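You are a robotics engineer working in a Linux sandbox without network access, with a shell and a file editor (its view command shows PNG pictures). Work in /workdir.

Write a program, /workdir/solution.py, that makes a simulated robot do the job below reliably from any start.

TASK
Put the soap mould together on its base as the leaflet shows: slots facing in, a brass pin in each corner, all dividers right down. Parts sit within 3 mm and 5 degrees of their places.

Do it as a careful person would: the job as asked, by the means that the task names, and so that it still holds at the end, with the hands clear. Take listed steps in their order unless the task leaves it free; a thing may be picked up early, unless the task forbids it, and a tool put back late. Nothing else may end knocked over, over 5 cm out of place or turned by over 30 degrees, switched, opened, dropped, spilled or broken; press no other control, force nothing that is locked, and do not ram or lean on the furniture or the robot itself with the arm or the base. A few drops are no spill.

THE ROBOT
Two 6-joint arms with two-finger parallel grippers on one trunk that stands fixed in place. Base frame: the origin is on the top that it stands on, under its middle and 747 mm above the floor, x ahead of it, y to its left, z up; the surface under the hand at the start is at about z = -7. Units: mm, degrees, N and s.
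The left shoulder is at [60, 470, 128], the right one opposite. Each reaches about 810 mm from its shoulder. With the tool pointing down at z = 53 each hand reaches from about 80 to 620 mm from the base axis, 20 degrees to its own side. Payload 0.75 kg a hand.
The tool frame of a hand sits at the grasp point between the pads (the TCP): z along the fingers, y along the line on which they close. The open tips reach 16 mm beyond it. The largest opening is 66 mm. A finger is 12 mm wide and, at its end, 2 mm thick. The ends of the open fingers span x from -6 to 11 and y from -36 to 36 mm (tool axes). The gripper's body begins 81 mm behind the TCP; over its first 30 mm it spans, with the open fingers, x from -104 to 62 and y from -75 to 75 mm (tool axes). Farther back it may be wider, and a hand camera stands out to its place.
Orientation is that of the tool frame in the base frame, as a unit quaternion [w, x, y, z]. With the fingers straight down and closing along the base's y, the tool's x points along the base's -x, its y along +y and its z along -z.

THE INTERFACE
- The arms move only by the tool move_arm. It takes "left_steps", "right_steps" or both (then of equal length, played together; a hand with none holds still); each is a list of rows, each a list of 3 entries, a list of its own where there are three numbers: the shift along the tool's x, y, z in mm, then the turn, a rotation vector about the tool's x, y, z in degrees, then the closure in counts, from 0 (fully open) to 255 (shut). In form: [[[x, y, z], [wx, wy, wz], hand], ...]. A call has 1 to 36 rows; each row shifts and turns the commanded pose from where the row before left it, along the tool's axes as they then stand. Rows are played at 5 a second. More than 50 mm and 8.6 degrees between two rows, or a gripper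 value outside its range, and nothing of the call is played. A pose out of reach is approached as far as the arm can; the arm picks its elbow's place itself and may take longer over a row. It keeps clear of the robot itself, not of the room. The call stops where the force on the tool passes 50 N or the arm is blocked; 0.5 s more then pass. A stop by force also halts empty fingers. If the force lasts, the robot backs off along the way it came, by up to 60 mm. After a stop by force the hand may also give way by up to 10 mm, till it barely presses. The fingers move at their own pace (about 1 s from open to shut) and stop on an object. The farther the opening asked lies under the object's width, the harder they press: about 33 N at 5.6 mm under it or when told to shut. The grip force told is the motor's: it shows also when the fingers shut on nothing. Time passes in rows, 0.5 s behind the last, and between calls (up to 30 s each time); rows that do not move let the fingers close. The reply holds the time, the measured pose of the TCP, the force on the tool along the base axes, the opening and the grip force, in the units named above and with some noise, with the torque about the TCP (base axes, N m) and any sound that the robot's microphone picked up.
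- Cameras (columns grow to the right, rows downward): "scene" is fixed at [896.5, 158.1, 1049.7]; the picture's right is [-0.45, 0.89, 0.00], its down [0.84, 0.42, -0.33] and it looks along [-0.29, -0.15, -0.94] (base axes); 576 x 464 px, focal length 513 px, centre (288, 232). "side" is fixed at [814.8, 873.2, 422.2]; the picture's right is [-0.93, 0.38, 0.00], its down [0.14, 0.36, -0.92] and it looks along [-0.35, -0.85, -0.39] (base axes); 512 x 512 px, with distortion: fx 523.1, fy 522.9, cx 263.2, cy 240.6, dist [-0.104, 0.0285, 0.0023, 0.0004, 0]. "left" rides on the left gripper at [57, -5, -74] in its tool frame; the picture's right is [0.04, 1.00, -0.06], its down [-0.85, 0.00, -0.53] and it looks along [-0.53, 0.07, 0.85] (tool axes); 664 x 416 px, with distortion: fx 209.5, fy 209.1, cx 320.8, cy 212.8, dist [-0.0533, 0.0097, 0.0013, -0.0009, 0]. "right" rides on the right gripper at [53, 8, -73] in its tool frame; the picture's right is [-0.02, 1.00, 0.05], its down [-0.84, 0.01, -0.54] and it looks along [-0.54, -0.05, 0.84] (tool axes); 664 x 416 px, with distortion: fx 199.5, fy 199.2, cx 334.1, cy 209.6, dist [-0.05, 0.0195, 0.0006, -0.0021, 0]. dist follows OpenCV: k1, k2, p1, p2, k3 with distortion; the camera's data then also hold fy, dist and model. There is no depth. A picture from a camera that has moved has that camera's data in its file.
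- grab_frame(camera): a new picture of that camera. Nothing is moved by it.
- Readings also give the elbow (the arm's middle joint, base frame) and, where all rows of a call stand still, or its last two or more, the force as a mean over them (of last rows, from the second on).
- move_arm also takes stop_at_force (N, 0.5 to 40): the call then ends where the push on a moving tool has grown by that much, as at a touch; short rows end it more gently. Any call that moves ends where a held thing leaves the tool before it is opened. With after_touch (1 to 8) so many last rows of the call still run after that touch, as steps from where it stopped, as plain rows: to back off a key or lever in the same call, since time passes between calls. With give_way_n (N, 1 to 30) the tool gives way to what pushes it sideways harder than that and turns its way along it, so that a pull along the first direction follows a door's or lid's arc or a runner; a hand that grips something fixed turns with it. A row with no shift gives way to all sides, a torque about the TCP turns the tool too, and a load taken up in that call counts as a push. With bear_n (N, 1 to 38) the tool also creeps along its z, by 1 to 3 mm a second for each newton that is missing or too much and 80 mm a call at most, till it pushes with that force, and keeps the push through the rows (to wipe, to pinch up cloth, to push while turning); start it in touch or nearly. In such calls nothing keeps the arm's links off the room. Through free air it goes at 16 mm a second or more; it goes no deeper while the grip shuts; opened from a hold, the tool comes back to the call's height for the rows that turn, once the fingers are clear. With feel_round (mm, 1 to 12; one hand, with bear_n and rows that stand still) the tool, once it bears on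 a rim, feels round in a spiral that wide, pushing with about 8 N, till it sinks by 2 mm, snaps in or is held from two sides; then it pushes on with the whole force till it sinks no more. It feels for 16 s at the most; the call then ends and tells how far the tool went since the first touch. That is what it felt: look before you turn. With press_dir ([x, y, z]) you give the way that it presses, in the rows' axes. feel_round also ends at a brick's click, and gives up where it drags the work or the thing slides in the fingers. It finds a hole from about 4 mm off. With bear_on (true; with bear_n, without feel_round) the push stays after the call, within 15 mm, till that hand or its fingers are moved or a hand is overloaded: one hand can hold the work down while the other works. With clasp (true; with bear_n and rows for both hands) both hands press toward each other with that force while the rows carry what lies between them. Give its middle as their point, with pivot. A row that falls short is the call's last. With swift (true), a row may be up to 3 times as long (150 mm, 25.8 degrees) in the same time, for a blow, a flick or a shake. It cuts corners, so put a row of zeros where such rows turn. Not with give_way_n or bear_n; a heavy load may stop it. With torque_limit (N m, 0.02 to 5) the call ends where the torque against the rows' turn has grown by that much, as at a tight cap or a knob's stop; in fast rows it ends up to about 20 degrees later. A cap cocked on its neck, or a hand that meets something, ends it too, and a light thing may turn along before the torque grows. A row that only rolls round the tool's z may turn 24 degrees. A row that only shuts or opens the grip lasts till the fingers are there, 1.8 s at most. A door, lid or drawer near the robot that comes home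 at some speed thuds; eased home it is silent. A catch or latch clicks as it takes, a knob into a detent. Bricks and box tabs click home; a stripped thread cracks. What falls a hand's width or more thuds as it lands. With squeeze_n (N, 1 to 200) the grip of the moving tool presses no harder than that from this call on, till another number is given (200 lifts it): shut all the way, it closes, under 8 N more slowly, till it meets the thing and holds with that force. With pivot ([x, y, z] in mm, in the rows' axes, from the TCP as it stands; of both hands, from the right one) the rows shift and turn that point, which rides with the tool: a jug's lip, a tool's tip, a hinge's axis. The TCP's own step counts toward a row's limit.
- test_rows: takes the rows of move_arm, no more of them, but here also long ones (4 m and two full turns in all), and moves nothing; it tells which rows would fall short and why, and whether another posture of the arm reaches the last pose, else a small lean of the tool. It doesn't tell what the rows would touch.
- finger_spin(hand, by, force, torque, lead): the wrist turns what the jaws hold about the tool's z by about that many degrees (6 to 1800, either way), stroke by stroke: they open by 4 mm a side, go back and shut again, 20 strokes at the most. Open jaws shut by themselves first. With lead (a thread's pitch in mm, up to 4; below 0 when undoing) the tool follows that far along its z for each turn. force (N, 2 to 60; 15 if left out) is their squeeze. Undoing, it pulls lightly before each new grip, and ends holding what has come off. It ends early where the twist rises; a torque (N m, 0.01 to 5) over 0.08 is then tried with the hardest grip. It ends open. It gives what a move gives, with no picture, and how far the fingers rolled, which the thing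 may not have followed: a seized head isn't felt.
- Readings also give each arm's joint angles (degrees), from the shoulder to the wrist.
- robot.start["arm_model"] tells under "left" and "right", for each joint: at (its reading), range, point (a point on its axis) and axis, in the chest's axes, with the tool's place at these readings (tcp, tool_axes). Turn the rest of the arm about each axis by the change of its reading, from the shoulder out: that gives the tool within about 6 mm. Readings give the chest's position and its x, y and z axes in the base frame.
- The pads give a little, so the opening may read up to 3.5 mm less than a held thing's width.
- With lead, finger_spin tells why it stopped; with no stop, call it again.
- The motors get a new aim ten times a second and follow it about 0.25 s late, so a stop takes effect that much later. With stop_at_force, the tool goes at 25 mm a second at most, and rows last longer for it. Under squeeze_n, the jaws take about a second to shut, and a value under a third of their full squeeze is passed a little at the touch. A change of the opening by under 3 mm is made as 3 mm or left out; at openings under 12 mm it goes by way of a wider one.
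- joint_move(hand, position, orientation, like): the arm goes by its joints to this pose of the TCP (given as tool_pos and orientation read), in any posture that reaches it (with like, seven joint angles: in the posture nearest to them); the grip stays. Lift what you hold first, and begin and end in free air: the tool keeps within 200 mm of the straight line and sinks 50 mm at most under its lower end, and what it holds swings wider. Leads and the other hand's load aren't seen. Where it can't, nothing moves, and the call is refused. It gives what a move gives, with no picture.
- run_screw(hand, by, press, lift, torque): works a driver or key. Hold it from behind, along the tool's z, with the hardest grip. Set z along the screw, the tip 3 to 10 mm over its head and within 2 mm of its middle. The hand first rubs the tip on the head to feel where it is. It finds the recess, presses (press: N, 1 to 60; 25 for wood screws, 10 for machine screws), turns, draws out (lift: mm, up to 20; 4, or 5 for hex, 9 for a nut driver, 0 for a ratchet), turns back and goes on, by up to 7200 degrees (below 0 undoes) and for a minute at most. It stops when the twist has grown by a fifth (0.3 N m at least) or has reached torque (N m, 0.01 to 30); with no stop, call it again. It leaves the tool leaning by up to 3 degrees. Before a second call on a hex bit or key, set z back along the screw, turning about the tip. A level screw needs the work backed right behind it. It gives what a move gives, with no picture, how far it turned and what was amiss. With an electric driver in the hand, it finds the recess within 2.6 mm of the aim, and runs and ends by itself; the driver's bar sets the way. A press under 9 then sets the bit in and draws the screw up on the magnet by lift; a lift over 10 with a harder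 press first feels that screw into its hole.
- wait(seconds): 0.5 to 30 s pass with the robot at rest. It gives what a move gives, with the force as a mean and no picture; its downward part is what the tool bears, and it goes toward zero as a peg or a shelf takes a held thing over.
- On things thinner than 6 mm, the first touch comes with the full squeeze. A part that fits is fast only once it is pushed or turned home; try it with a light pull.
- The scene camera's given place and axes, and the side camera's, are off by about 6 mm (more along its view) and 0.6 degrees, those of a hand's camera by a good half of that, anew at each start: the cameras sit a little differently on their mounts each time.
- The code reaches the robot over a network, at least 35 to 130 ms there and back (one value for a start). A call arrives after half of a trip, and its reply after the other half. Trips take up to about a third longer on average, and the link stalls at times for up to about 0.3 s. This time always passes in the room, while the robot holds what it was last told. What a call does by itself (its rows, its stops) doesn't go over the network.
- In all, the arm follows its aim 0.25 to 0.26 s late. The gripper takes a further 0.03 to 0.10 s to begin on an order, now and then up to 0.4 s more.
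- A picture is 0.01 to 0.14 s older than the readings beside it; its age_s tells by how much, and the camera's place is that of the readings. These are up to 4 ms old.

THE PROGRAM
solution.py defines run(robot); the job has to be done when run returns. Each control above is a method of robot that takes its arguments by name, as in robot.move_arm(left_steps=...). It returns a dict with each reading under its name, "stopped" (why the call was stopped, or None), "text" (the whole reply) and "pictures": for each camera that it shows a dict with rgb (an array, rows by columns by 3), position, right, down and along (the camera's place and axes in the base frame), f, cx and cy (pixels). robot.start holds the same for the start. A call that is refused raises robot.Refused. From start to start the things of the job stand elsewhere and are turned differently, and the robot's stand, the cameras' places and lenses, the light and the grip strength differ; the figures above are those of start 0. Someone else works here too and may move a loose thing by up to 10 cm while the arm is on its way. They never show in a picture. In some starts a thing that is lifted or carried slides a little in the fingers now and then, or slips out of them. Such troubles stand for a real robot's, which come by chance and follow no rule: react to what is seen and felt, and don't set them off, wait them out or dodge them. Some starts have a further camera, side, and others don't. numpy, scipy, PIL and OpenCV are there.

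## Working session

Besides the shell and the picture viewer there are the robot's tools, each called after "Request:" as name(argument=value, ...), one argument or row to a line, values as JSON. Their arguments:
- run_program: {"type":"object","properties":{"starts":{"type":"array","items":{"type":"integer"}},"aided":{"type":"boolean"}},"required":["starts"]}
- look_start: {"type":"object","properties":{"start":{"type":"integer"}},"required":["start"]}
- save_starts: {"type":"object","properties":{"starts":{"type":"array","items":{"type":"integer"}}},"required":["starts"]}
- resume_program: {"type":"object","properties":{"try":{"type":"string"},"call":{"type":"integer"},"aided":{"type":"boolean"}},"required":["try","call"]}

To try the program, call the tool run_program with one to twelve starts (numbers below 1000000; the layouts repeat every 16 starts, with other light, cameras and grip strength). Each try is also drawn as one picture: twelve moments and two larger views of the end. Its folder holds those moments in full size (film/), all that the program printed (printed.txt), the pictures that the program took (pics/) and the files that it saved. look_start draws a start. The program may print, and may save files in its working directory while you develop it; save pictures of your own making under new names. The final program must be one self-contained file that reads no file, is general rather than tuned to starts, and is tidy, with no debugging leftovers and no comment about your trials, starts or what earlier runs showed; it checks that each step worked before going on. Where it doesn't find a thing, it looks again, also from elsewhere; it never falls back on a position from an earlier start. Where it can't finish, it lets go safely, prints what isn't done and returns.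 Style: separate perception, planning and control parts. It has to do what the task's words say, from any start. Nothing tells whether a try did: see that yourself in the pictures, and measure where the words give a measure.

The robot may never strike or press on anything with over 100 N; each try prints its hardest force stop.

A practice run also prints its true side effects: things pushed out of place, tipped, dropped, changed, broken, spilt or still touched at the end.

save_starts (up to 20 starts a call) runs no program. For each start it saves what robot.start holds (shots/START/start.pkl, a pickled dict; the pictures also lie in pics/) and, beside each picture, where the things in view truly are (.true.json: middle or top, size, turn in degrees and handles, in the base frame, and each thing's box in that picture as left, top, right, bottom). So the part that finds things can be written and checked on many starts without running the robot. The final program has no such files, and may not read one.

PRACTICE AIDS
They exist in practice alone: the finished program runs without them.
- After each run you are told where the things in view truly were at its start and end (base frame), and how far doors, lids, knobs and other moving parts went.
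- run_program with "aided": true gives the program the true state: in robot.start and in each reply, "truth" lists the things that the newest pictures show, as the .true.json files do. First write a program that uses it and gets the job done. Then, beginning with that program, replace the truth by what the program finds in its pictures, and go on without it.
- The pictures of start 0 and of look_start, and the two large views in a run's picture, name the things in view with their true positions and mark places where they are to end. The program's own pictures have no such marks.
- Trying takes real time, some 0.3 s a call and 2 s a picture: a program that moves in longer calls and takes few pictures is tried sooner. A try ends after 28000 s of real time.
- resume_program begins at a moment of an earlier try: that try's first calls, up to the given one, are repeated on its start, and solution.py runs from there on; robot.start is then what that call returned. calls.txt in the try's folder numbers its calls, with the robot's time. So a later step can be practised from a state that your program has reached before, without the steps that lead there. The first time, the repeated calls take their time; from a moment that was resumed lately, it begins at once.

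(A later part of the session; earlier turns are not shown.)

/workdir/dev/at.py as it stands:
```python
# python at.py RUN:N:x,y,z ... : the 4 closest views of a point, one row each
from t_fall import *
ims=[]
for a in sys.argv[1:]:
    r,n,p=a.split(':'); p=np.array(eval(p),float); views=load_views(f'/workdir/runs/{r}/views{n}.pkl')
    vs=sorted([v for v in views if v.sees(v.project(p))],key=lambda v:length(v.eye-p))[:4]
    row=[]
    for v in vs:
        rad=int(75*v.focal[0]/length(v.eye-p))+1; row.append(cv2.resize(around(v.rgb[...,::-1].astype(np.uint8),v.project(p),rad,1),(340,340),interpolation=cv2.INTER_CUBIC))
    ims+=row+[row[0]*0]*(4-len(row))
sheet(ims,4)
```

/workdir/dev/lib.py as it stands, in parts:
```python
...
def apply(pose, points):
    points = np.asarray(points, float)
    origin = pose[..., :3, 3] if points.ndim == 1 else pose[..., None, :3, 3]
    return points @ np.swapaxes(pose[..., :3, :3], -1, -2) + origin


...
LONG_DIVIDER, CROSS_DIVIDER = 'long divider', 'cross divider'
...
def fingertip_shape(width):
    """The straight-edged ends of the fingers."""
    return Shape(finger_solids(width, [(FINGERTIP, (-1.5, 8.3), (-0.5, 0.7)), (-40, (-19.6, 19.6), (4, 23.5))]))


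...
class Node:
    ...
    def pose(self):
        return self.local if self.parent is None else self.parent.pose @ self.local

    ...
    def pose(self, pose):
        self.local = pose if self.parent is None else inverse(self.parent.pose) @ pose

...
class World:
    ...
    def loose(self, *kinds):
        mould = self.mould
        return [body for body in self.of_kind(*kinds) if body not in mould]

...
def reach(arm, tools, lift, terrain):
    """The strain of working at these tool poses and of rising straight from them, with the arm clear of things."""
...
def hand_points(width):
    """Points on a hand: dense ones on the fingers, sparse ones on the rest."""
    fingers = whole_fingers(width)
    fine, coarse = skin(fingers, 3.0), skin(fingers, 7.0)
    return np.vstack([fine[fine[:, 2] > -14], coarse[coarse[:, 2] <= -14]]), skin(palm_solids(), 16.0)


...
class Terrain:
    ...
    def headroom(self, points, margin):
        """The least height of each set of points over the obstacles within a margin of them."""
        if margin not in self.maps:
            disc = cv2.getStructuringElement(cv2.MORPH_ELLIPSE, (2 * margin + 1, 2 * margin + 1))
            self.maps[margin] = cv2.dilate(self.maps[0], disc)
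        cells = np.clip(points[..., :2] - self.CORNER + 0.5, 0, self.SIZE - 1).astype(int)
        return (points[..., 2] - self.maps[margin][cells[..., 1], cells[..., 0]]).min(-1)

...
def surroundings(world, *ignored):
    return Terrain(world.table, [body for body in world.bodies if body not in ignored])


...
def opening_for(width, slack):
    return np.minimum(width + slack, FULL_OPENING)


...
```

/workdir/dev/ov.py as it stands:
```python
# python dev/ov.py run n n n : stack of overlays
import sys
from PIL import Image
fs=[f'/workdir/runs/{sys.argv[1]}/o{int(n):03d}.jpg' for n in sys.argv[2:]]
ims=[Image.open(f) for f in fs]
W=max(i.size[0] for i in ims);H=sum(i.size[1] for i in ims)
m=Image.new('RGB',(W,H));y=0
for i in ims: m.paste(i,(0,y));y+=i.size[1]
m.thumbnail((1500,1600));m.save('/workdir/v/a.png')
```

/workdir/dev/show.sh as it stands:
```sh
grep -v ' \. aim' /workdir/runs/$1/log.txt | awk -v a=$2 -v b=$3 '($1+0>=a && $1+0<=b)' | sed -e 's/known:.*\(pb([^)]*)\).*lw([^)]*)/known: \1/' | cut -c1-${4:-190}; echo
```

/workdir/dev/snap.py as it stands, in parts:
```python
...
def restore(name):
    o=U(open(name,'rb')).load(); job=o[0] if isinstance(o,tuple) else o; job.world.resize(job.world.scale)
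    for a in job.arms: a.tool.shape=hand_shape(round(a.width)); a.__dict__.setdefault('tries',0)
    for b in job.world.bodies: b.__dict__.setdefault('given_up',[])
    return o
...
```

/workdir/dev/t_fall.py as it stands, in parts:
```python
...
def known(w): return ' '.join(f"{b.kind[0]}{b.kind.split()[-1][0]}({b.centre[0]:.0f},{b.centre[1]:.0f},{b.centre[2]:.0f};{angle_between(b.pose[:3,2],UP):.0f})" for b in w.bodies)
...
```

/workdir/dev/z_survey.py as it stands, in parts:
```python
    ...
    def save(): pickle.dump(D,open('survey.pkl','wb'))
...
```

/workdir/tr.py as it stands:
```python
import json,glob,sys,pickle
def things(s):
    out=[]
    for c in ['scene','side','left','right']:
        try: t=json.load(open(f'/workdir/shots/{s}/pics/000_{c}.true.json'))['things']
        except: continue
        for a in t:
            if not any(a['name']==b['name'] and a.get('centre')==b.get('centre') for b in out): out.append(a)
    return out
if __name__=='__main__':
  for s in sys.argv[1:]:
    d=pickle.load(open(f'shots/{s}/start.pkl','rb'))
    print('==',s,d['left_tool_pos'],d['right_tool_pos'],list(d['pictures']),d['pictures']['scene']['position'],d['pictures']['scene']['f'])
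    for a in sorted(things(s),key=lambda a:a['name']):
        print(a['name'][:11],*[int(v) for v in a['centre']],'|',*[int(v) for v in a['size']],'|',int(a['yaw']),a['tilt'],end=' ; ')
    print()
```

```bash
cd /workdir; bash dev/show.sh 028_start69 0 720 230 | grep -E 'PICK|PUT|DRAG|TROUBLE|known|!!|HAND_OVER|INSERT|RECOVER|STOCK' | cut -c1-330
```

```text
  49   130   known: pb(485,316,17;0) cd(438,332,38;0) ld(455,-252,30;0) cd(487,314,38;0) cd(378,343,38;0) cd(518,313,38;0) pp(555,336,16;82) pp(536,403,12;74) pp(540,220,15;77) pp(574,281,44;0)
  49   130  DRAG left base@[489.4 46.3 17.2] [115.5 -86.3 15.5]/180/180 9.751857367162115 [471.3 14.3 28.6]/-152/0
  63   189  PICK cost 0.1
  63   189   PICK right long wall@[471.9 -344.2 32.4] g(pad[0.0 0.0 30.2] z[0.3 0.0 -0.9] x[-0.9 0.0 -0.3] w15.6)
  77   215  INSERT right seat(long wall 0,74)
  98   248  PICK cost 0.9
  98   248   PICK right long wall@[463.2 -298.2 32.4] g(pad[43.9 0.0 30.2] z[-0.3 0.0 -0.9] x[-0.9 0.0 0.3] w15.6)
 109   266    !! stopped in row 10 (right hand): the held thing left the tool; the commanded pose is now the measured one
 109   266    TROUBLE the right arm stopped: stopped in row 10 (right hand): the held thing left the tool; the commanded pose is now the measured one
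 112   271 TAKE_STOCK
 120   293   known: pb(485,316,17;0)
 120   293  PICK cost 3.5
 120   293   PICK right long wall@[469.4 -312.9 23.9] g(pad[43.9 0.0 22.4] z[0.0 -1.0 -0.0] x[-1.0 -0.0 -0.0] w44.9)
 135   332  HAND_OVER right left [450.0 -15.9 150.9]/180/45 g(pad[0.0 0.0 30.2] z[-0.0 0.0 -1.0] x[1.0 -0.0 -0.0] w15.6)
 152   370  INSERT left seat(long wall 0,-74)
 182   411  PICK cost 0.0
 182   411   PICK right short wall@[446.6 -205.8 31.6] g(pad[-12.7 0.0 30.2] z[0.0 0.0 -1.0] x[-1.0 0.0 -0.0] w15.6)
 197   436  INSERT right seat(short wall 121,0)
 224   479  PICK cost 2.7
 224   479   PICK right short wall@[438.0 -159.5 31.6] g(pad[-41.0 0.0 30.2] z[0.6 0.0 -0.8] x[-0.8 0.0 -0.6] w15.6)
 234   498    !! stopped in row 9 (right hand): the held thing left the tool; the commanded pose is now the measured one
 234   498    TROUBLE the right arm stopped: stopped in row 9 (right hand): the held thing left the tool; the commanded pose is now the measured one
 237   504 TAKE_STOCK
 248   532   known: pb(485,316,17;0) ll(202,6,129;0) sw(432,-162,31;0)
 248   532  PICK cost 2.7
 248   532   PICK right short wall@[431.7 -161.6 31.5] g(pad[-41.0 0.0 30.2] z[0.6 0.0 -0.8] x[-0.8 0.0 -0.6] w15.6)
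 260   558  HAND_OVER right left [390.0 0.0 144.3]/100/0 g(pad[12.7 0.0 30.2] z[-0.6 0.0 -0.8] x[-0.8 0.0 0.6] w15.6)
 277   590  INSERT left seat(short wall -121,0)
 311   638  PICK cost 0.0
 311   638   PICK left pin@[574.2 280.6 43.8] g(pad[0.0 0.0 62.6] z[0.0 0.0 -1.0] x[-1.0 0.0 -0.0] w17.7)
 327   662  INSERT left seat(pin 121,-74)
 355   713  PICK cost 2.0
 355   713   PICK left pin@[536.1 402.6 11.5] g(pad[0.5 0.0 13.7] z[-1.0 0.0 -0.0] x[-0.0 0.0 1.0] w5.5)
 369   741  HAND_OVER left right [418.2 -0.1 146.7]/60/55 g(pad[0.0 0.0 62.6] z[0.0 0.0 -1.0] x[-1.0 0.0 -0.0] w17.7)
 383   768  INSERT right seat(pin 121,74)
 413   817  PICK cost 0.0
 413   817   PICK left cross divider@[518.3 312.6 38.0] g(pad[0.0 0.0 46.8] z[0.0 0.0 -1.0] x[-1.0 0.0 -0.0] w3.9)
 429   850 PUT_DOWN left [220.0 310.0 -3.3]/0/0
 440   872  PICK cost 1.0
 440   872   PICK left pin@[540.2 220.4 14.7] g(pad[0.0 0.0 62.6] z[0.9 0.0 -0.5] x[-0.5 0.0 -0.9] w17.7)
 454   896  INSERT left seat(pin -121,-74)
 487   950  PICK cost 4.3
 487   950   PICK left pin@[555.4 335.8 16.4] g(pad[3.4 0.0 12.7] z[-1.0 0.0 0.3] x[0.3 0.0 1.0] w5.5)
 499   974  HAND_OVER left right [368.3 18.1 146.7]/80/55 g(pad[0.0 0.0 62.6] z[0.8 0.0 -0.6] x[-0.6 0.0 -0.8] w17.7)
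 515  1002  INSERT right seat(pin -121,74)
 545  1043   !! right hand out of reach, approached as far as the arm can: row 1 (row 1: the arm can't take that pose from this posture; short by 0.0 mm and 3.0 degrees)
 549  1051  PICK cost 0.3
 549  1051   PICK right long divider@[455.3 -251.9 29.7] g(pad[0.0 0.0 28.3] z[-0.5 0.0 -0.9] x[0.9 -0.0 -0.5] w3.9)
 565  1074  INSERT right seat(long divider 0,0)
 602  1125  PICK cost 0.6
 602  1125   PICK left cross divider@[438.3 332.2 38.1] g(pad[-37.1 0.0 30.2] z[0.2 0.0 -1.0] x[-1.0 0.0 -0.2] w3.9)
 615  1149  INSERT left seat(cross divider 23,0)
 647  1199  PICK cost 0.6
 647  1199   PICK left cross divider@[220.7 309.6 25.3] g(pad[37.1 0.0 30.2] z[-0.2 0.0 -1.0] x[1.0 -0.0 -0.2] w3.9)
 658  1217  INSERT left seat(cross divider 68,0)
 686  1266  PICK cost 0.7
 686  1266   PICK left cross divider@[486.8 314.4 38.0] g(pad[-37.1 0.0 30.2] z[0.3 0.0 -0.9] x[-0.9 0.0 -0.3] w3.9)
 688  1271    TROUBLE the cross divider is not seen where it should be
 690  1275 TAKE_STOCK
 698  1301   known: pb(488,316,17;0) sw(582,60,52;0) ll(202,6,129;0) cd(511,311,26;62)
 698  1301  PICK cost 0.7
 698  1301   PICK left cross divider@[378.5 343.1 37.8] g(pad[37.1 0.0 30.2] z[-0.3 0.0 -0.9] x[-0.9 0.0 0.3] w3.9)
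 709  1334  INSERT left seat(cross divider -68,0)
```

```bash
cd /workdir; ls runs/028_start69 | head -30; ls runs/028_start69/film; cat dev/snap.py; cat dev/t_fall.py | head -40; python tr.py 5 | head -30
```

```text
before120.pkl
before248.pkl
before49.pkl
before698.pkl
before768.pkl
before778.pkl
before789.pkl
before800.pkl
calls.txt
film
film.png
job112.pkl
job120.pkl
job135.pkl
job152.pkl
job182.pkl
job197.pkl
job224.pkl
job237.pkl
job248.pkl
job260.pkl
job277.pkl
job311.pkl
job327.pkl
job355.pkl
job369.pkl
job383.pkl
job413.pkl
job440.pkl
job454.pkl
00_0s.png
01_44s.png
02_104s.png
03_178s.png
04_275s.png
05_449s.png
06_676s.png
07_881s.png
08_1085s.png
09_1271s.png
10_1429s.png
11_1592s.png
# load snapshots offline: from snap import *; job,arms,anchors,subject,a,k,calls=restore(path)
import sys,pickle,glob,json,os; sys.path.insert(0,'/workdir/dev')
import lib; from lib import *
np.set_printoptions(precision=1,suppress=True,linewidth=250,floatmode='fixed')
sys._classes=vars(lib)
class U(pickle.Unpickler):
    def persistent_load(s,i): return None
def restore(name):
    o=U(open(name,'rb')).load(); job=o[0] if isinstance(o,tuple) else o; job.world.resize(job.world.scale)
    for a in job.arms: a.tool.shape=hand_shape(round(a.width)); a.__dict__.setdefault('tries',0)
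    for b in job.world.bodies: b.__dict__.setdefault('given_up',[])
    return o
_idx={}
def picture(run,call,cam=None):
    """the picture that call number `call` (1-based) took"""
    if run not in _idx:
        grabs=[int(l.split()[0]) for l in open(run+'/calls.txt') if 'grab_frame' in l]
        fs=sorted([f for f in glob.glob(run+'/pics/*.png') if not os.path.basename(f).startswith('000_')],key=lambda f:int(os.path.basename(f).split('_')[0]))
        _idx[run]=dict(zip(grabs[len(grabs)-len(fs):],fs))
    f=_idx[run][call]; d=json.load(open(f[:-4]+'.json')); d['rgb']=cv2.imread(f)[...,::-1].copy(); assert cam is None or cam in f,(f,cam); return d
def replay(run,n):
    job,arms,anchors,subject,a,k,calls=o=restore(f'{run}/s{n:03d}.pkl'); q=iter(range(calls+1,calls+9))
    job.eyes.picture=lambda cam:picture(run,next(q),cam)
    return o
def draw(o,sc=2):
    v=o.view; im=cv2.resize(v.rgb[...,::-1].astype(np.uint8),None,fx=sc,fy=sc,interpolation=cv2.INTER_CUBIC)
    if len(o):
        sp=o.support(); px,_=o.update()
        for p,s in zip(px,sp): cv2.circle(im,tuple(((p+.5)*sc*16-8).astype(int).tolist()),16,(0,255,0) if s>.5 else (255,0,255),-1,cv2.LINE_AA,4)
    return im
def around(im,c,r,sc): 
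    im=cv2.copyMakeBorder(im,r*sc,r*sc,r*sc,r*sc,0); x,y=np.clip((np.asarray(c)*sc).astype(int),0,np.array(im.shape[1::-1])-2*r*sc); return im[y:y+2*r*sc,x:x+2*r*sc].copy()
def sheet(ims,cols,out='/workdir/v/a.png'):
    ims=list(ims)
    while len(ims)%cols: ims.append(ims[0]*0)
    cv2.imwrite(out,np.vstack([np.hstack(ims[i:i+cols]) for i in range(0,len(ims),cols)]))
def looks(pattern,runs='016'):
    """(run, n) of the looks that follow log lines matching the pattern"""
    import re
    for run in sorted(glob.glob(f'/workdir/runs/{runs}_start*')):
        on=False
        for l in open(run+'/log.txt'):
            m=re.search(r' o(\d\d\d) ev',l)
            if m and on: yield run,int(m[1])
            elif not m and '. aim' not in l: on=bool(re.search(pattern,l))
def pic(f): d=json.load(open(f[:-4]+'.json')); d['rgb']=cv2.imread(f)[...,::-1].copy(); return d
def jobs(run): return sorted(glob.glob(f'{run}/job*.pkl'),key=lambda p:int(p.split('job')[-1][:-4]))
def scenes(run): return sorted([f for f in glob.glob(run+'/pics/*scene.png') if '/000_' not in f],key=lambda f:int(os.path.basename(f).split('_')[0]))
from snap import *
def load_views(path):
    out=[]
    for d in pickle.load(open(path,'rb')):
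        d=dict(d); d['rgb']=cv2.imdecode(d['rgb'],1); v=View(d,Node('camera',d['pose'])); v.blind=np.unpackbits(d['blind'])[:v.blind.size].reshape(v.blind.shape); out.append(v)
    return out
def known(w): return ' '.join(f"{b.kind[0]}{b.kind.split()[-1][0]}({b.centre[0]:.0f},{b.centre[1]:.0f},{b.centre[2]:.0f};{angle_between(b.pose[:3,2],UP):.0f})" for b in w.bodies)
if __name__=='__main__':
    run='/workdir/runs/'+sys.argv[1]; n=sys.argv[2]
    job=restore(f'{run}/before{n}.pkl'); views=load_views(f'{run}/views{n}.pkl'); w=job.world
    print(len(views),known(w),[k for k in SEATS if w.missing(k)])
    job.eyes.find_missing(views); print(known(w),[k for k in SEATS if w.missing(k)])
    sheet([cv2.resize(draw(Outline(v,w.bodies),1),(664,416)) for v in views[:1]+views[1:][-5:]],2)
== 5 [288.6, 205.8, 278.6] [343.3, -88.3, 220.7] ['scene', 'right', 'left', 'side'] [ 739.2 -103.8 1043.7] 447.5
brass corne 538 219 12 | 18 18 69 | 51 79 ; brass corne 572 280 42 | 18 18 69 | 83 0 ; brass corne 557 334 14 | 18 18 69 | -13 84 ; brass corne 536 405 10 | 18 18 69 | -126 74 ; cross divid 377 343 37 | 136 4 58 | 83 0 ; cross divid 437 332 37 | 136 4 58 | 65 0 ; cross divid 485 314 37 | 136 4 58 | -96 0 ; cross divid 519 311 37 | 136 4 58 | -97 6 ; long divide 454 -253 28 | 228 4 40 | 11 0 ; long mould  471 -345 30 | 252 16 45 | 11 0 ; long mould  462 -299 30 | 252 16 45 | 11 0 ; mould wall  454 -253 9 | 225 264 25 | 101 0 ; short mould 445 -207 30 | 160 16 45 | 11 0 ; short mould 436 -161 30 | 160 16 45 | 11 0 ; soap mould  487 46 15 | 293 196 39 | 7 0 ; soap mould  177 -1 129 | 420 193 265 | 90 0 ; 
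```

```bash
cd /workdir; bash dev/show.sh 028_start69 413 453 200; bash dev/show.sh 028_start69 487 500 200;  bash dev/show.sh 028_start69 602 615 200; bash dev/show.sh 028_start69 686 690 200
```

```text
 413   817 FETCH pin
 413   817  PICK cost 0.0
 413   817   PICK left cross divider@[518.3 312.6 38.0] g(pad[0.0 0.0 46.8] z[0.0 0.0 -1.0] x[-1.0 0.0 -0.0] w3.9)
 416   834    o069 ev 0.85 0.77 d [0.2 -0.1 0.2 -0.1 0.1 0.2] r 0
 421   839    o070 ev 0.86 0.76 d [0.0 -0.0 0.0 0.0 -0.0 -0.0] r 1
 426   846    TAKE cross divider@[518.5 312.4 38.3] g(pad[0.0 0.0 46.8] z[0.0 0.0 -1.0] x[-1.0 0.0 -0.0] w3.9)
 427   847      width 3.30 inhand [0.7 0.0 -0.7 0.0 -0.1 0.0]
 429   850    o071 ev 0.84 0.92 d [0.4 -0.1 -1.0 -0.2 0.4 0.0] r 1
 429   850 PUT_DOWN left [220.0 310.0 -3.3]/0/0
 431   861  o072 ev 0.53 0.52 d [0.2 0.0 -0.4 0.0 0.3 -0.1] r 1
 440   872  o073 ev 0.94 0.74 d [0.7 1.1 0.0 -0.1 -0.0 -0.0] r 1
 440   872 FETCH pin
 440   872  PICK cost 1.0
 440   872   PICK left pin@[540.2 220.4 14.7] g(pad[0.0 0.0 62.6] z[0.9 0.0 -0.5] x[-0.5 0.0 -0.9] w17.7)
 442   881    o074 ev 0.87 0.73 d [1.0 -0.2 -0.4 0.1 0.3 -2.8] r 0
 447   886    o075 ev 0.87 0.65 d [-0.0 0.0 -0.1 0.0 0.0 0.0] r 0
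 451   891    TAKE pin@[541.1 220.2 14.3] g(pad[0.0 0.0 62.6] z[0.9 0.0 -0.5] x[-0.5 0.0 -0.9] w17.7)
 452   893      width 16.10 inhand [-1.1 0.0 1.0 0.0 -0.2 0.0]

 487   950 FETCH pin
 487   950  PICK cost 4.3
 487   950   PICK left pin@[555.4 335.8 16.4] g(pad[3.4 0.0 12.7] z[-1.0 0.0 0.3] x[0.3 0.0 1.0] w5.5)
 489   962    o082 ev 0.78 0.81 d [-0.3 0.4 -0.1 -0.5 0.1 -0.7] r 0
 491   963    o083 ev 0.64 0.82 d [-0.0 0.2 -0.0 0.0 0.0 0.1] r 1
 496   970    TAKE pin@[555.1 336.4 16.2] g(pad[3.4 0.0 12.7] z[-1.0 0.0 0.3] x[0.3 0.0 1.0] w5.5)
 497   971      width 4.60 inhand [-2.2 0.0 1.7 0.0 -0.1 0.0]
 499   974    o084 ev 0.71 0.82 d [0.3 -0.1 1.9 -0.2 -2.0 0.4] r 1
 499   974 DELIVER left
 499   974  HAND_OVER left right [368.3 18.1 146.7]/80/55 g(pad[0.0 0.0 62.6] z[0.8 0.0 -0.6] x[-0.6 0.0 -0.8] w17.7)

 602  1125 FETCH cross divider
 602  1125  PICK cost 0.6
 602  1125   PICK left cross divider@[438.3 332.2 38.1] g(pad[-37.1 0.0 30.2] z[0.2 0.0 -1.0] x[-1.0 0.0 -0.2] w3.9)
 605  1137    o103 ev 0.83 0.64 d [0.2 0.6 0.1 0.4 -0.2 -0.1] r 3
 609  1141    o104 ev 0.82 0.62 d [-0.0 0.0 0.0 0.1 0.1 -0.1] r 3
 612  1145    TAKE cross divider@[438.5 332.8 38.3] g(pad[-37.1 0.0 30.2] z[0.2 0.0 -1.0] x[-1.0 0.0 -0.2] w3.9)
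 613  1147      width 3.30 inhand [-0.8 0.0 -2.3 0.0 0.2 0.0]
 615  1149    o105 ev 0.68 0.81 d [-0.2 -0.1 -0.1 0.1 -0.1 0.1] r 3
 615  1149 DELIVER left
 615  1149  INSERT left seat(cross divider 23,0)

 686  1266 FETCH cross divider
 686  1266  PICK cost 0.7
 686  1266   PICK left cross divider@[486.8 314.4 38.0] g(pad[-37.1 0.0 30.2] z[0.3 0.0 -0.9] x[-0.9 0.0 -0.3] w3.9)
 688  1271    o119 ev 0.22 0.66 d [-1.5 0.1 0.0 -0.0 -0.2 -0.5] r 3
 688  1271    TROUBLE the cross divider is not seen where it should be
 690  1275 TAKE_STOCK
```

```bash
cd /workdir; cat > dev/ovg.py <<'E'
# python dev/ovg.py run cols n n n : grid of overlays (first picture of each)
import sys
from PIL import Image
cols=int(sys.argv[2])
fs=[f'/workdir/runs/{sys.argv[1]}/o{int(n):03d}.jpg' for n in sys.argv[3:]]
ims=[Image.open(f) for f in fs]
W=max(i.size[0] for i in ims);H=max(i.size[1] for i in ims)
m=Image.new('RGB',(W*cols,H*((len(ims)+cols-1)//cols)))
for k,i in enumerate(ims): m.paste(i,(W*(k%cols),H*(k//cols)))
m.thumbnail((1700,1600));m.save('/workdir/v/a.png')
E
python dev/ovg.py 028_start69 2 69 71 74 76 82 84
```

```text
(no output)
```

View /workdir/v/a.png

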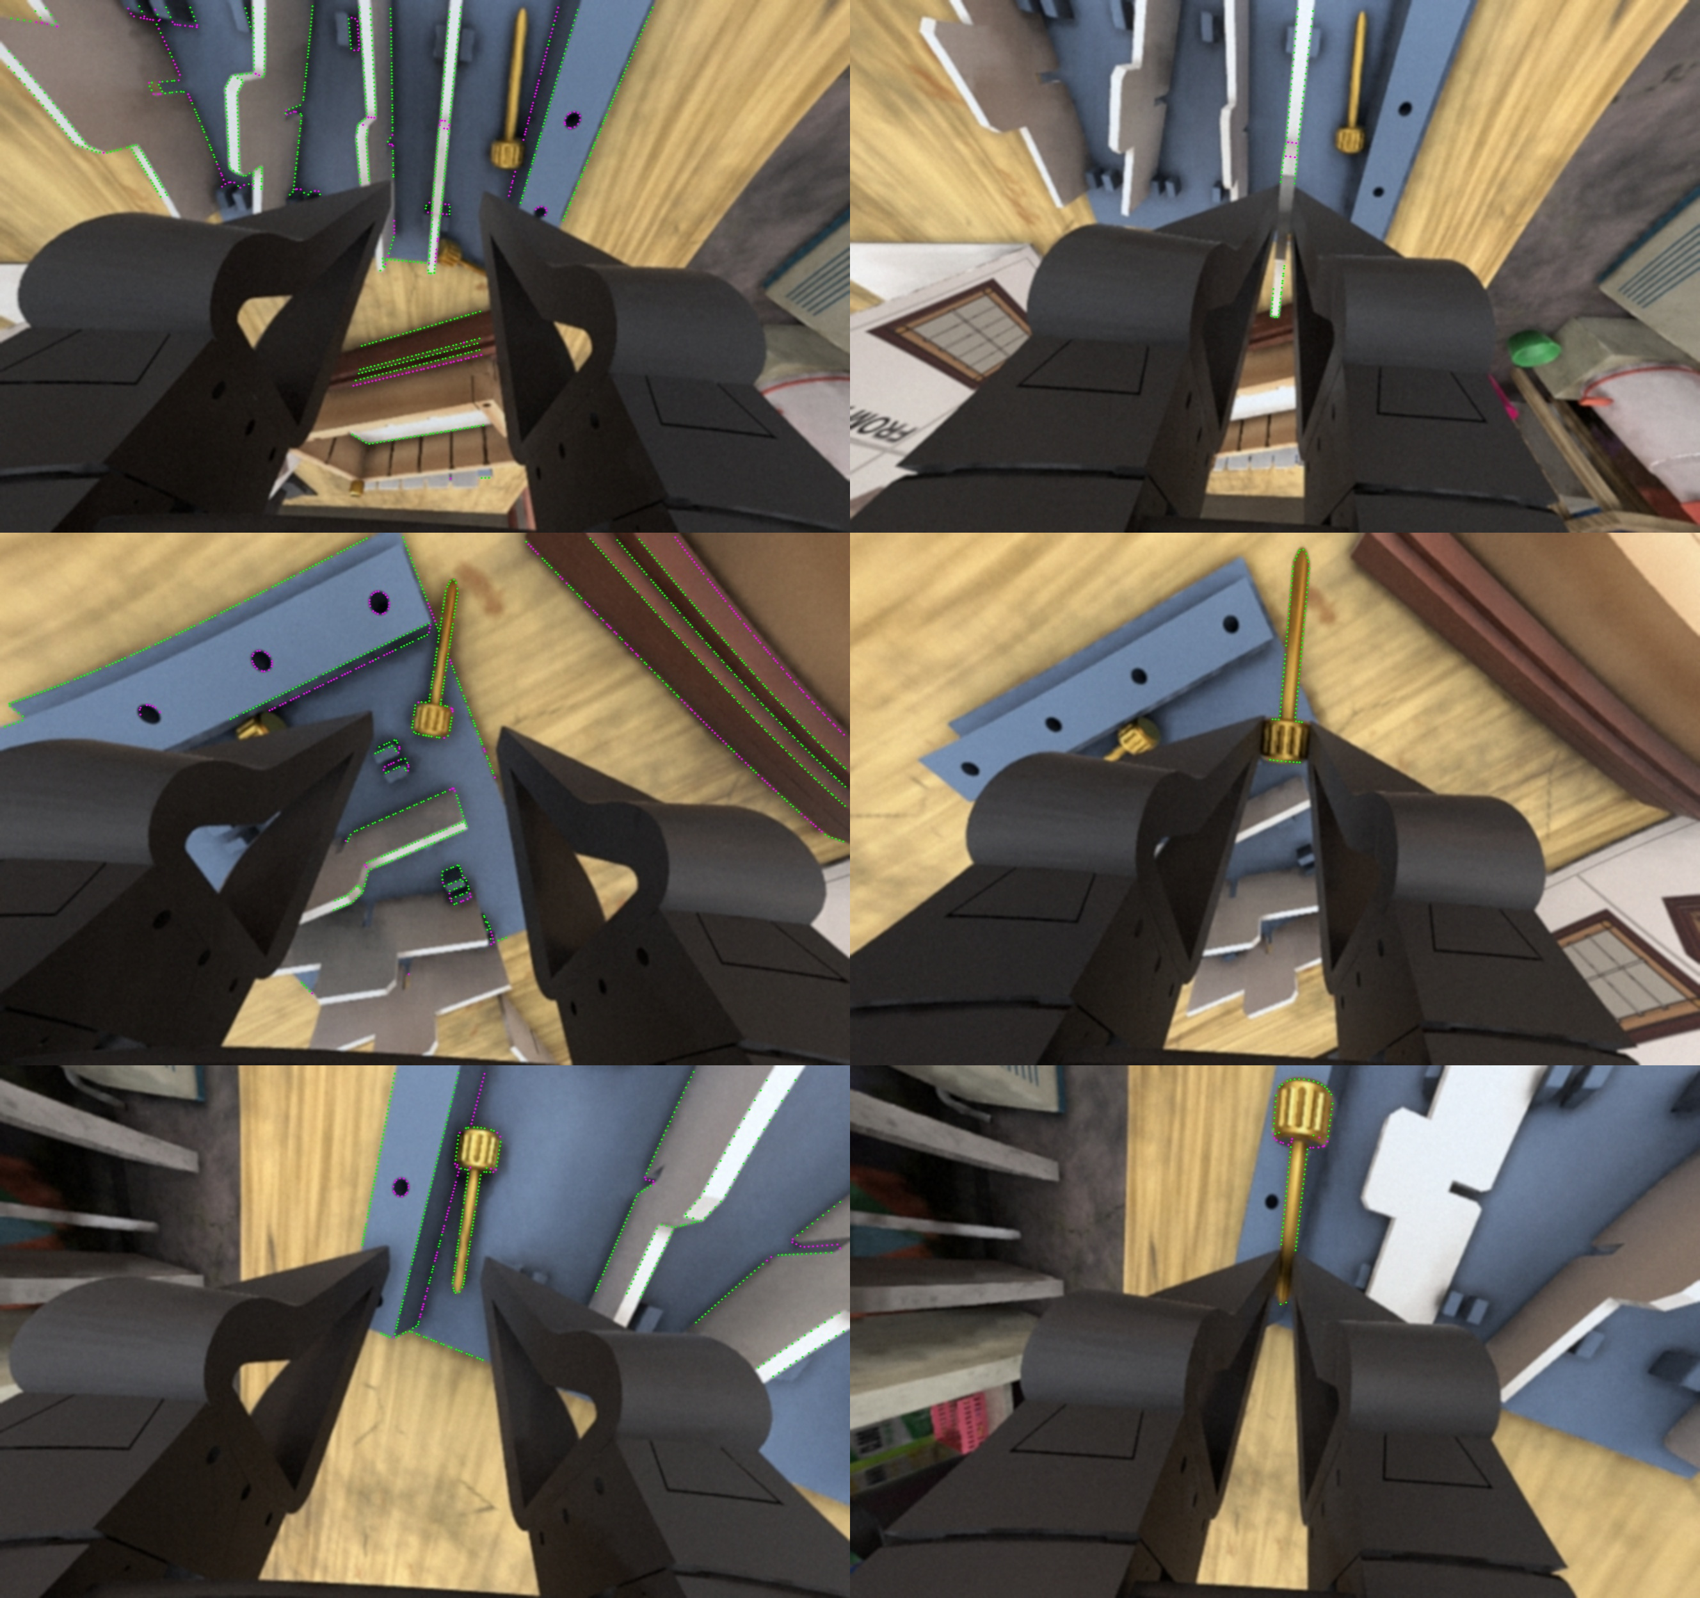

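```bash
cd /workdir; bash dev/show.sh 028_start91 0 800 230 | grep -E 'PICK l|PICK r|PUT|DRAG|TROUBLE|known|!!|HAND_OVER|RECOVER' | cut -c1-250 | tail -32; bash dev/show.sh 028_start91 750 790 200
```

```text
  50   131   known: pb(538,211,20;0) sw(492,-268,34;1) cd(486,217,41;0) ld(495,-373,33;0) cd(551,221,41;1) cd(443,222,41;0) cd(528,212,41;0) sw(497,-314,35;0) pp(649,101,7;85) pp(606,273,34;54) pp(632,223,46;2) pp(626,178,46;1)
  64   193   known: pb(538,211,20;0)
  64   193  DRAG right base@[500.0 -69.5 20.0] [128.4 43.5 15.5]/90/180 9.473139608975812 [461.6 -59.4 31.1]/170/0
  78   242   PICK right long wall@[513.2 -448.8 33.6] g(pad[0.0 0.0 29.4] z[0.0 0.0 -1.0] x[-1.0 0.0 -0.0] w15.2)
 124   304   PICK right long wall@[506.7 -404.9 34.9] g(pad[-42.6 0.0 29.4] z[0.5 0.0 -0.9] x[-0.9 0.0 -0.5] w15.2)
 140   329  HAND_OVER right left [390.0 0.0 148.3]/80/0 g(pad[0.0 0.0 29.4] z[-0.8 0.0 -0.6] x[-0.6 0.0 0.8] w15.2)
 188   410   PICK right short wall@[496.6 -313.9 35.1] g(pad[12.3 0.0 29.4] z[0.0 0.0 -1.0] x[-1.0 0.0 -0.0] w15.2)
 230   481   PICK right short wall@[492.1 -268.4 33.7] g(pad[-12.3 0.0 29.4] z[0.5 0.0 -0.9] x[0.9 -0.0 0.5] w15.2)
 290   569   PICK left pin@[631.5 223.9 46.1] g(pad[0.0 0.0 60.8] z[-0.3 0.0 -0.9] x[0.9 -0.0 -0.3] w17.2)
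 339   645   PICK left pin@[625.5 179.2 46.0] g(pad[0.0 0.0 60.8] z[0.6 0.0 -0.8] x[-0.8 0.0 -0.6] w17.2)
 383   710   PICK left pin@[606.5 273.1 32.8] g(pad[0.0 0.0 60.8] z[-0.9 0.0 -0.3] x[0.3 -0.0 -0.9] w17.2)
 424   772  DRAG left pin board@[538.3 210.9 20.0] [-94.7 47.9 18.5]/-90/180 15.1570233743613 [502.7 228.1 11.5]/-4/0
 435   799   PICK left pin@[648.6 101.8 8.5] g(pad[-3.4 -0.0 27.4] z[1.0 0.0 -0.3] x[0.3 -0.0 1.0] w5.3)
 449   822  HAND_OVER left right [403.8 23.7 150.6]/-60/55 g(pad[0.0 0.0 60.8] z[-0.3 0.0 -0.9] x[0.9 -0.0 -0.3] w17.2)
 497   900   PICK right long divider@[494.8 -372.7 33.2] g(pad[0.0 0.0 27.5] z[-0.2 0.0 -1.0] x[-1.0 0.0 0.2] w3.8)
 557   981   PICK left cross divider@[449.9 231.5 41.0] g(pad[-36.0 0.0 29.4] z[0.3 0.0 -0.9] x[0.9 -0.0 0.3] w3.8)
 632  1110   PICK left cross divider@[407.6 235.2 41.1] g(pad[36.0 0.0 29.4] z[-0.5 0.0 -0.9] x[0.9 -0.0 -0.5] w3.8)
 676  1186   PICK left cross divider@[514.9 237.1 40.5] g(pad[0.0 0.0 45.5] z[0.8 0.0 -0.6] x[-0.6 0.0 -0.8] w3.8)
 679  1195    TROUBLE the cross divider is not seen where it should be
 689  1227   known: pb(503,227,20;0) ll(218,-92,132;0) cd(527,235,28;63)
 689  1227   PICK left cross divider@[492.5 227.2 40.7] g(pad[0.0 0.0 45.5] z[-0.8 0.0 -0.6] x[0.6 -0.0 -0.8] w3.8)
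 703  1263  HAND_OVER left right [390.0 0.0 142.4]/100/0 g(pad[-36.0 0.0 29.4] z[0.3 0.0 -0.9] x[0.9 -0.0 0.3] w3.8)
 752  1342   PICK left cross divider@[527.5 235.0 28.4] g(pad[-36.0 5.1 19.2] z[0.0 -1.0 -0.0] x[-1.0 -0.0 -0.0] w38.4)
 767  1371    !! stopped in row 3 (left hand): the held thing left the tool; the commanded pose is now the measured one
 767  1371    TROUBLE the left arm stopped: stopped in row 3 (left hand): the held thing left the tool; the commanded pose is now the measured one
 794  1455   known: pb(505,225,20;0) ll(217,-92,132;0) cd(247,-189,5;90)
 794  1455   TROUBLE no cross divider can be reached
 751  1336   o126 ev 0.80 0.72 d [-0.3 0.2 0.2 -0.0 -0.1 0.1] r 1 1 rel [-1.2 0.1 0.8 -0.1 0.4 -0.0]
 752  1342 FETCH cross divider
 752  1342  PICK cost 4.7
 752  1342   PICK left cross divider@[527.5 235.0 28.4] g(pad[-36.0 5.1 19.2] z[0.0 -1.0 -0.0] x[-1.0 -0.0 -0.0] w38.4)
 755  1355    o127 ev 0.63 0.68 d [-0.2 -0.6 0.5 -0.6 0.3 -0.2] r 1
 760  1360    o128 ev 0.61 0.66 d [-0.2 0.0 0.0 0.0 -0.1 -0.1] r 1
 765  1367    TAKE cross divider@[527.1 234.3 28.8] g(pad[-36.0 5.1 19.2] z[0.0 -1.0 -0.0] x[-1.0 -0.0 -0.0] w38.4)
 766  1369      width 37.70 inhand [0.2 0.0 -0.8 0.0 -0.1 0.0]
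 767  1371    !! stopped in row 3 (left hand): the held thing left the tool; the commanded pose is now the measured one
 767  1371    TROUBLE the left arm stopped: stopped in row 3 (left hand): the held thing left the tool; the commanded pose is now the measured one
 770  1376 TAKE_STOCK
 772  1381  FOLLOW_STANDS 
 772  1381    moved ev 0.48 0.67 0.88
 779  1404  FIND_MISSING 
 779  1404  o129 missing ['cross divider']
 785  1423  FIND_MISSING 
 785  1423  o130 missing ['cross divider']
```

```bash
cd /workdir; bash dev/show.sh 028_start66 0 60 330 | grep known; bash dev/show.sh 028_start66 615 740 220
```

```text
  46   126   known: pb(532,220,20;0) pp(622,168,48;2) pp(562,108,15;77) pp(622,295,16;102) pp(616,232,18;81)
 618  1197    TAKE cross divider@[463.1 250.4 43.8] g(pad[0.0 0.0 51.2] z[0.6 0.0 -0.8] x[-0.8 0.0 -0.6] w4.3)
 619  1199      width 3.60 inhand [-0.8 0.0 -0.6 0.0 0.3 0.0]
 621  1201    o113 ev 0.50 0.64 d [-0.9 -0.6 -1.6 0.9 -26.0 0.7] r 1
 621  1201 DELIVER left
 621  1201  HAND_OVER left right [409.1 -11.0 145.5]/-120/45 g(pad[40.5 0.0 33.1] z[-0.9 0.0 -0.5] x[-0.5 0.0 0.9] w4.3)
 626  1219   o114 ev 0.44 0.59 d [-0.3 -0.7 0.5 -0.4 1.8 -1.6] r 0 0
 629  1221   o115 ev 0.44 0.54 d [1.9 0.1 0.1 0.1 2.8 -0.7] r 0 0
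 631  1225   TAKE cross divider@[392.3 0.3 165.7] g(pad[40.5 0.0 33.1] z[-0.9 0.0 -0.5] x[-0.5 0.0 0.9] w4.3)
 633  1228    TROUBLE the cross divider is not between the fingers
 635  1232 TAKE_STOCK
 640  1249  FOLLOW_STANDS 
 640  1249    moved ev 0.48 0.73 0.78
 646  1265  FIND_MISSING 
 646  1265  o116 missing []
 646  1265   known: pb(532,220,20;0) ll(197,-7,130;0)
 646  1265 DELIVER left
 646  1265  HAND_OVER left right [446.9 -17.6 142.0]/-100/35 g(pad[40.5 0.0 33.1] z[-0.9 0.0 -0.5] x[-0.5 0.0 0.9] w4.3)
 652  1285   o117 ev 0.19 0.26 d [0.4 1.2 -0.7 0.5 -1.5 -0.1] r 1 1
 655  1288   o118 ev 0.15 0.21 d [-0.9 1.0 -0.5 1.1 2.6 -1.3] r 1 1
 656  1292   TAKE cross divider@[452.8 -0.4 168.9] g(pad[40.5 0.0 33.1] z[-0.9 0.0 -0.5] x[-0.5 0.0 0.9] w4.3)
 658  1295    TROUBLE the cross divider is not between the fingers
 660  1299 TAKE_STOCK
 663  1310  FOLLOW_STANDS 
 663  1310    moved ev 0.49 0.73 0.79
 671  1336  FIND_MISSING 
 671  1336  o119 missing []
 671  1336   known: pb(532,220,20;0) ll(197,-7,130;0)
 671  1336 DELIVER left
 671  1336  HAND_OVER left right [411.7 3.8 145.5]/-80/45 g(pad[40.5 0.0 33.1] z[-0.9 0.0 -0.5] x[-0.5 0.0 0.9] w4.3)
 677  1359   o120 ev 0.44 0.50 d [-2.6 -0.5 -1.5 -2.0 2.0 0.1] r 0 0
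 683  1364   o121 ev 0.46 0.50 d [0.7 -0.0 -0.3 -0.3 3.3 -0.1] r 1 1
 684  1366   TAKE cross divider@[387.2 -0.8 168.0] g(pad[40.5 0.0 33.1] z[-0.9 0.0 -0.5] x[-0.5 0.0 0.9] w4.3)
 686  1369    TROUBLE the cross divider is not between the fingers
 688  1373 TAKE_STOCK
 691  1384  FOLLOW_STANDS 
 691  1384    moved ev 0.48 0.72 0.79
 698  1405  FIND_MISSING 
 698  1405  o122 missing []
 698  1405   known: pb(532,220,20;0) ll(197,-7,130;0)
 698  1405 DELIVER left
 698  1405  PUT_DOWN left [340.0 50.0 -2.4]/-120/0
 700  1420   o123 ev 0.32 0.47 d [0.7 0.0 -0.0 -0.4 0.4 0.2] r 0
 707  1434   !! left hand out of reach, approached as far as the arm can: row 1 (row 1: the arm can't take that pose from this posture; short by 0.0 mm and 3.0 degrees)
 709  1436   o124 ev 0.02 0.37 d [-0.2 0.0 0.0 0.0 0.0 -0.2] r 1
 709  1436   TROUBLE the cross divider is not seen where it should be
 711  1440 TAKE_STOCK
 715  1455  FOLLOW_STANDS 
 715  1455    moved ev 0.47 0.72 0.79
 722  1481  FIND_MISSING 
 722  1481  o125 missing []
 722  1481   known: pb(532,220,20;0) ll(198,-7,130;0) cd(351,58,2;91)
 722  1481 FETCH cross divider
 722  1481  PICK cost 2.9
 722  1481   PICK left cross divider@[429.1 248.3 43.4] g(pad[0.0 0.0 51.2] z[0.6 0.0 -0.8] x[-0.8 0.0 -0.6] w4.3)
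 724  1504    o126 ev 0.87 0.77 d [0.8 1.8 -0.1 -0.1 0.0 -0.3] r 1
 729  1510    o127 ev 0.67 0.77 d [-0.0 0.4 -0.0 0.0 0.1 0.0] r 1
 733  1515    TAKE cross divider@[430.0 250.5 43.3] g(pad[0.0 0.0 51.2] z[0.6 0.0 -0.8] x[-0.8 0.0 -0.6] w4.3)
 734  1517      width 3.60 inhand [-0.4 0.0 -0.0 0.0 0.3 0.0]
 736  1519    o128 ev 0.85 0.87 d [0.3 0.2 -0.3 0.5 -0.4 0.0] r 1
 736  1519 DELIVER left
 736  1519  HAND_OVER left right [390.0 0.0 136.4]/-80/0 g(pad[40.5 0.0 33.1] z[-0.5 0.0 -0.9] x[-0.9 0.0 0.5] w4.3)
 740  1528   o129 ev 0.49 0.52 d [0.0 0.1 0.6 0.1 0.6 -0.0] r 1 1
```

```bash
cd /workdir; bash dev/show.sh 028_start66 595 621 200; python dev/ov.py 028_start66 113 114 115 117
```

```text
 595  1140 REPAIR seat(cross divider 68,0)
 595  1140  INSPECT 
 605  1170    fit cd[0.9 0.9 0.4]
 605  1170 FETCH cross divider
 605  1170  PICK cost 2.9
 605  1170   PICK left cross divider@[463.3 251.0 43.8] g(pad[0.0 0.0 51.2] z[0.6 0.0 -0.8] x[-0.8 0.0 -0.6] w4.3)
 608  1185    o111 ev 0.91 0.81 d [-0.2 -0.5 -0.0 -0.0 0.1 -0.0] r 1
 613  1190    o112 ev 0.91 0.79 d [0.0 -0.1 0.0 0.0 -0.1 0.0] r 1
 618  1197    TAKE cross divider@[463.1 250.4 43.8] g(pad[0.0 0.0 51.2] z[0.6 0.0 -0.8] x[-0.8 0.0 -0.6] w4.3)
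 619  1199      width 3.60 inhand [-0.8 0.0 -0.6 0.0 0.3 0.0]
 621  1201    o113 ev 0.50 0.64 d [-0.9 -0.6 -1.6 0.9 -26.0 0.7] r 1
 621  1201 DELIVER left
 621  1201  HAND_OVER left right [409.1 -11.0 145.5]/-120/45 g(pad[40.5 0.0 33.1] z[-0.9 0.0 -0.5] x[-0.5 0.0 0.9] w4.3)
```

View /workdir/v/a.png

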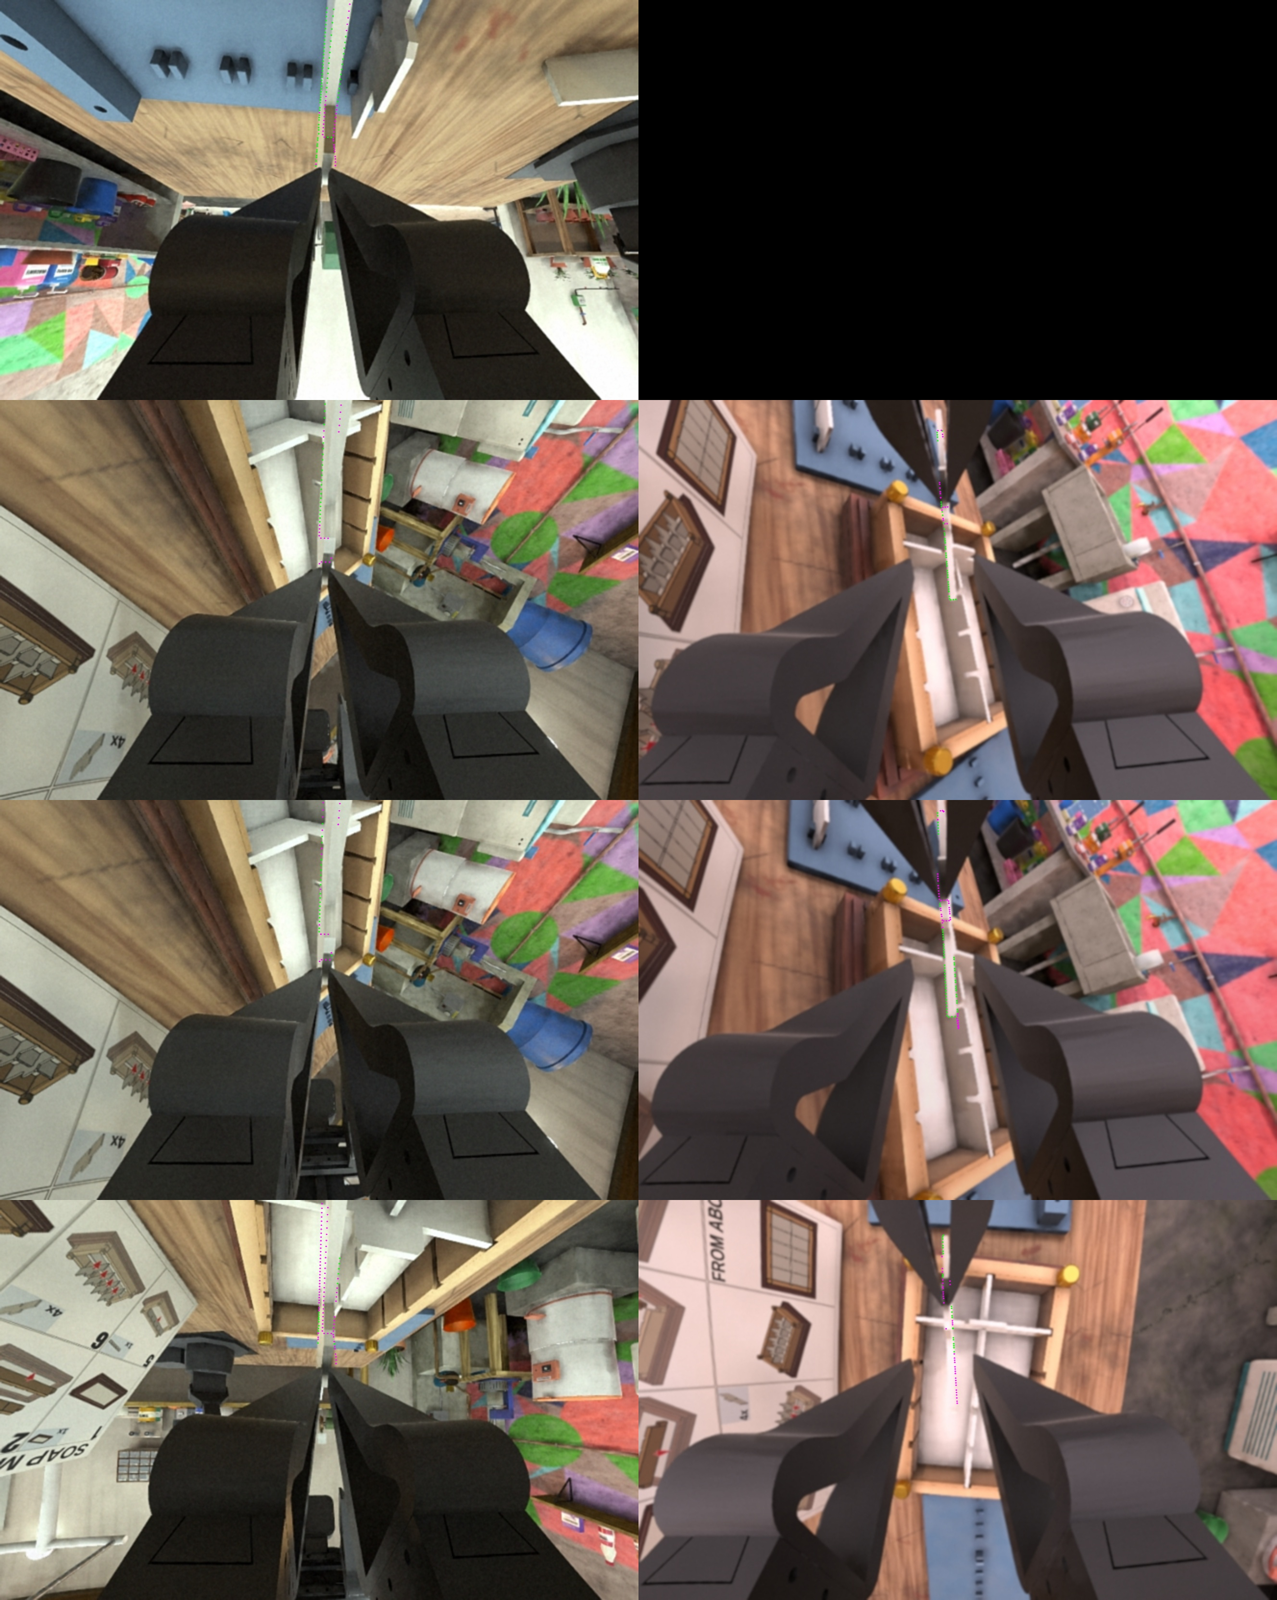

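```bash
cd /workdir/dev; export OMP_NUM_THREADS=1 OPENBLAS_NUM_THREADS=1; cat > t_unr.py <<'E'
from t_fall import *
for r,n in (('028_start66',722),('028_start69',698),('028_start91',752)):
    job=restore(f'/workdir/runs/{r}/job{n}.pkl'); w=job.world; T=job.transfers[CROSS_DIVIDER]
    part=[b for b in w.loose(CROSS_DIVIDER) if b.pose[2,2]<0.9][0]
    print(r,'table',round(w.table,1),'scale',round(w.scale,3),known(w)); print(part.pose[:3].round(2).tolist()); print('lowest',apply(part.pose,part.shape.corners)[:,2].min()-w.table)
    terrain=surroundings(w,*w.loose(CROSS_DIVIDER))
    for arm in job.arms:
        tools=(part.pose@T.turns[:,None]@T.grasps.poses).reshape(-1,4,4); wd=np.tile(T.grasps.widths,2)
        rc=reach(arm,tools,35,terrain); ok=np.isfinite(rc)&(tools[:,2,2]<-0.25)
        print(arm.side,len(tools),ok.sum())
        for t,x,c in list(zip(tools[ok],wd[ok],rc[ok])):
            if x<10: continue
            f,p=(apply(t,q) for q in hand_points(round(opening_for(x,14)))); s=apply(t,fingertip_shape(round(x+2)).corners)
            print('  z',t[:3,2],'w%.0f c%.1f'%(x,c),'fingers %.1f shut %.1f palm %.1f'%(terrain.headroom(f,0),terrain.headroom(s,0),terrain.headroom(p,7)))
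E
python t_unr.py 2>&1 | head -70; cat z_trace.py | head -120
```

```text
028_start66 table -2.4 scale 1.066 bb(464,-81,20;0) pb(532,220,20;0) wb(457,-389,5;0) sw(423,-203,58;0) lw(389,-56,57;0) sw(506,41,58;0) cd(487,-13,70;0) ld(466,-80,60;0) cd(429,248,43;0) cd(221,309,29;1) pp(431,65,60;0) pp(497,-228,60;0) pp(580,15,59;0) pp(347,-177,61;0) lw(539,-107,58;0) ll(198,-7,130;0) cd(351,58,2;91)
[[-0.22, -0.01, -0.97, 381.75], [-0.97, 0.0, 0.22, 51.37], [-0.0, 1.0, -0.01, 1.91]]
lowest 1.4567304740059293
Traceback (most recent call last):
  File "/workdir/dev/t_unr.py", line 8, in <module>
    tools=(part.pose@T.turns[:,None]@T.grasps.poses).reshape(-1,4,4); wd=np.tile(T.grasps.widths,2)
                     ^^^^^^^
AttributeError: 'NoneType' object has no attribute 'turns'

import sys as _sys; _sys.path.insert(0,'/workdir/dev')
exec(open('/workdir/dev/trace_body.py').read())
```

```bash
cd /workdir; python dev/ovg.py 028_start91 2 127 128; cd dev;  cp ../v/a.png ../v/b.png; python at.py 028_start91:779:550,230,25 028_start91:689:527,235,28 028_start69:698:511,311,26 028_start66:722:351,58,2
```

```text
(no output)
```

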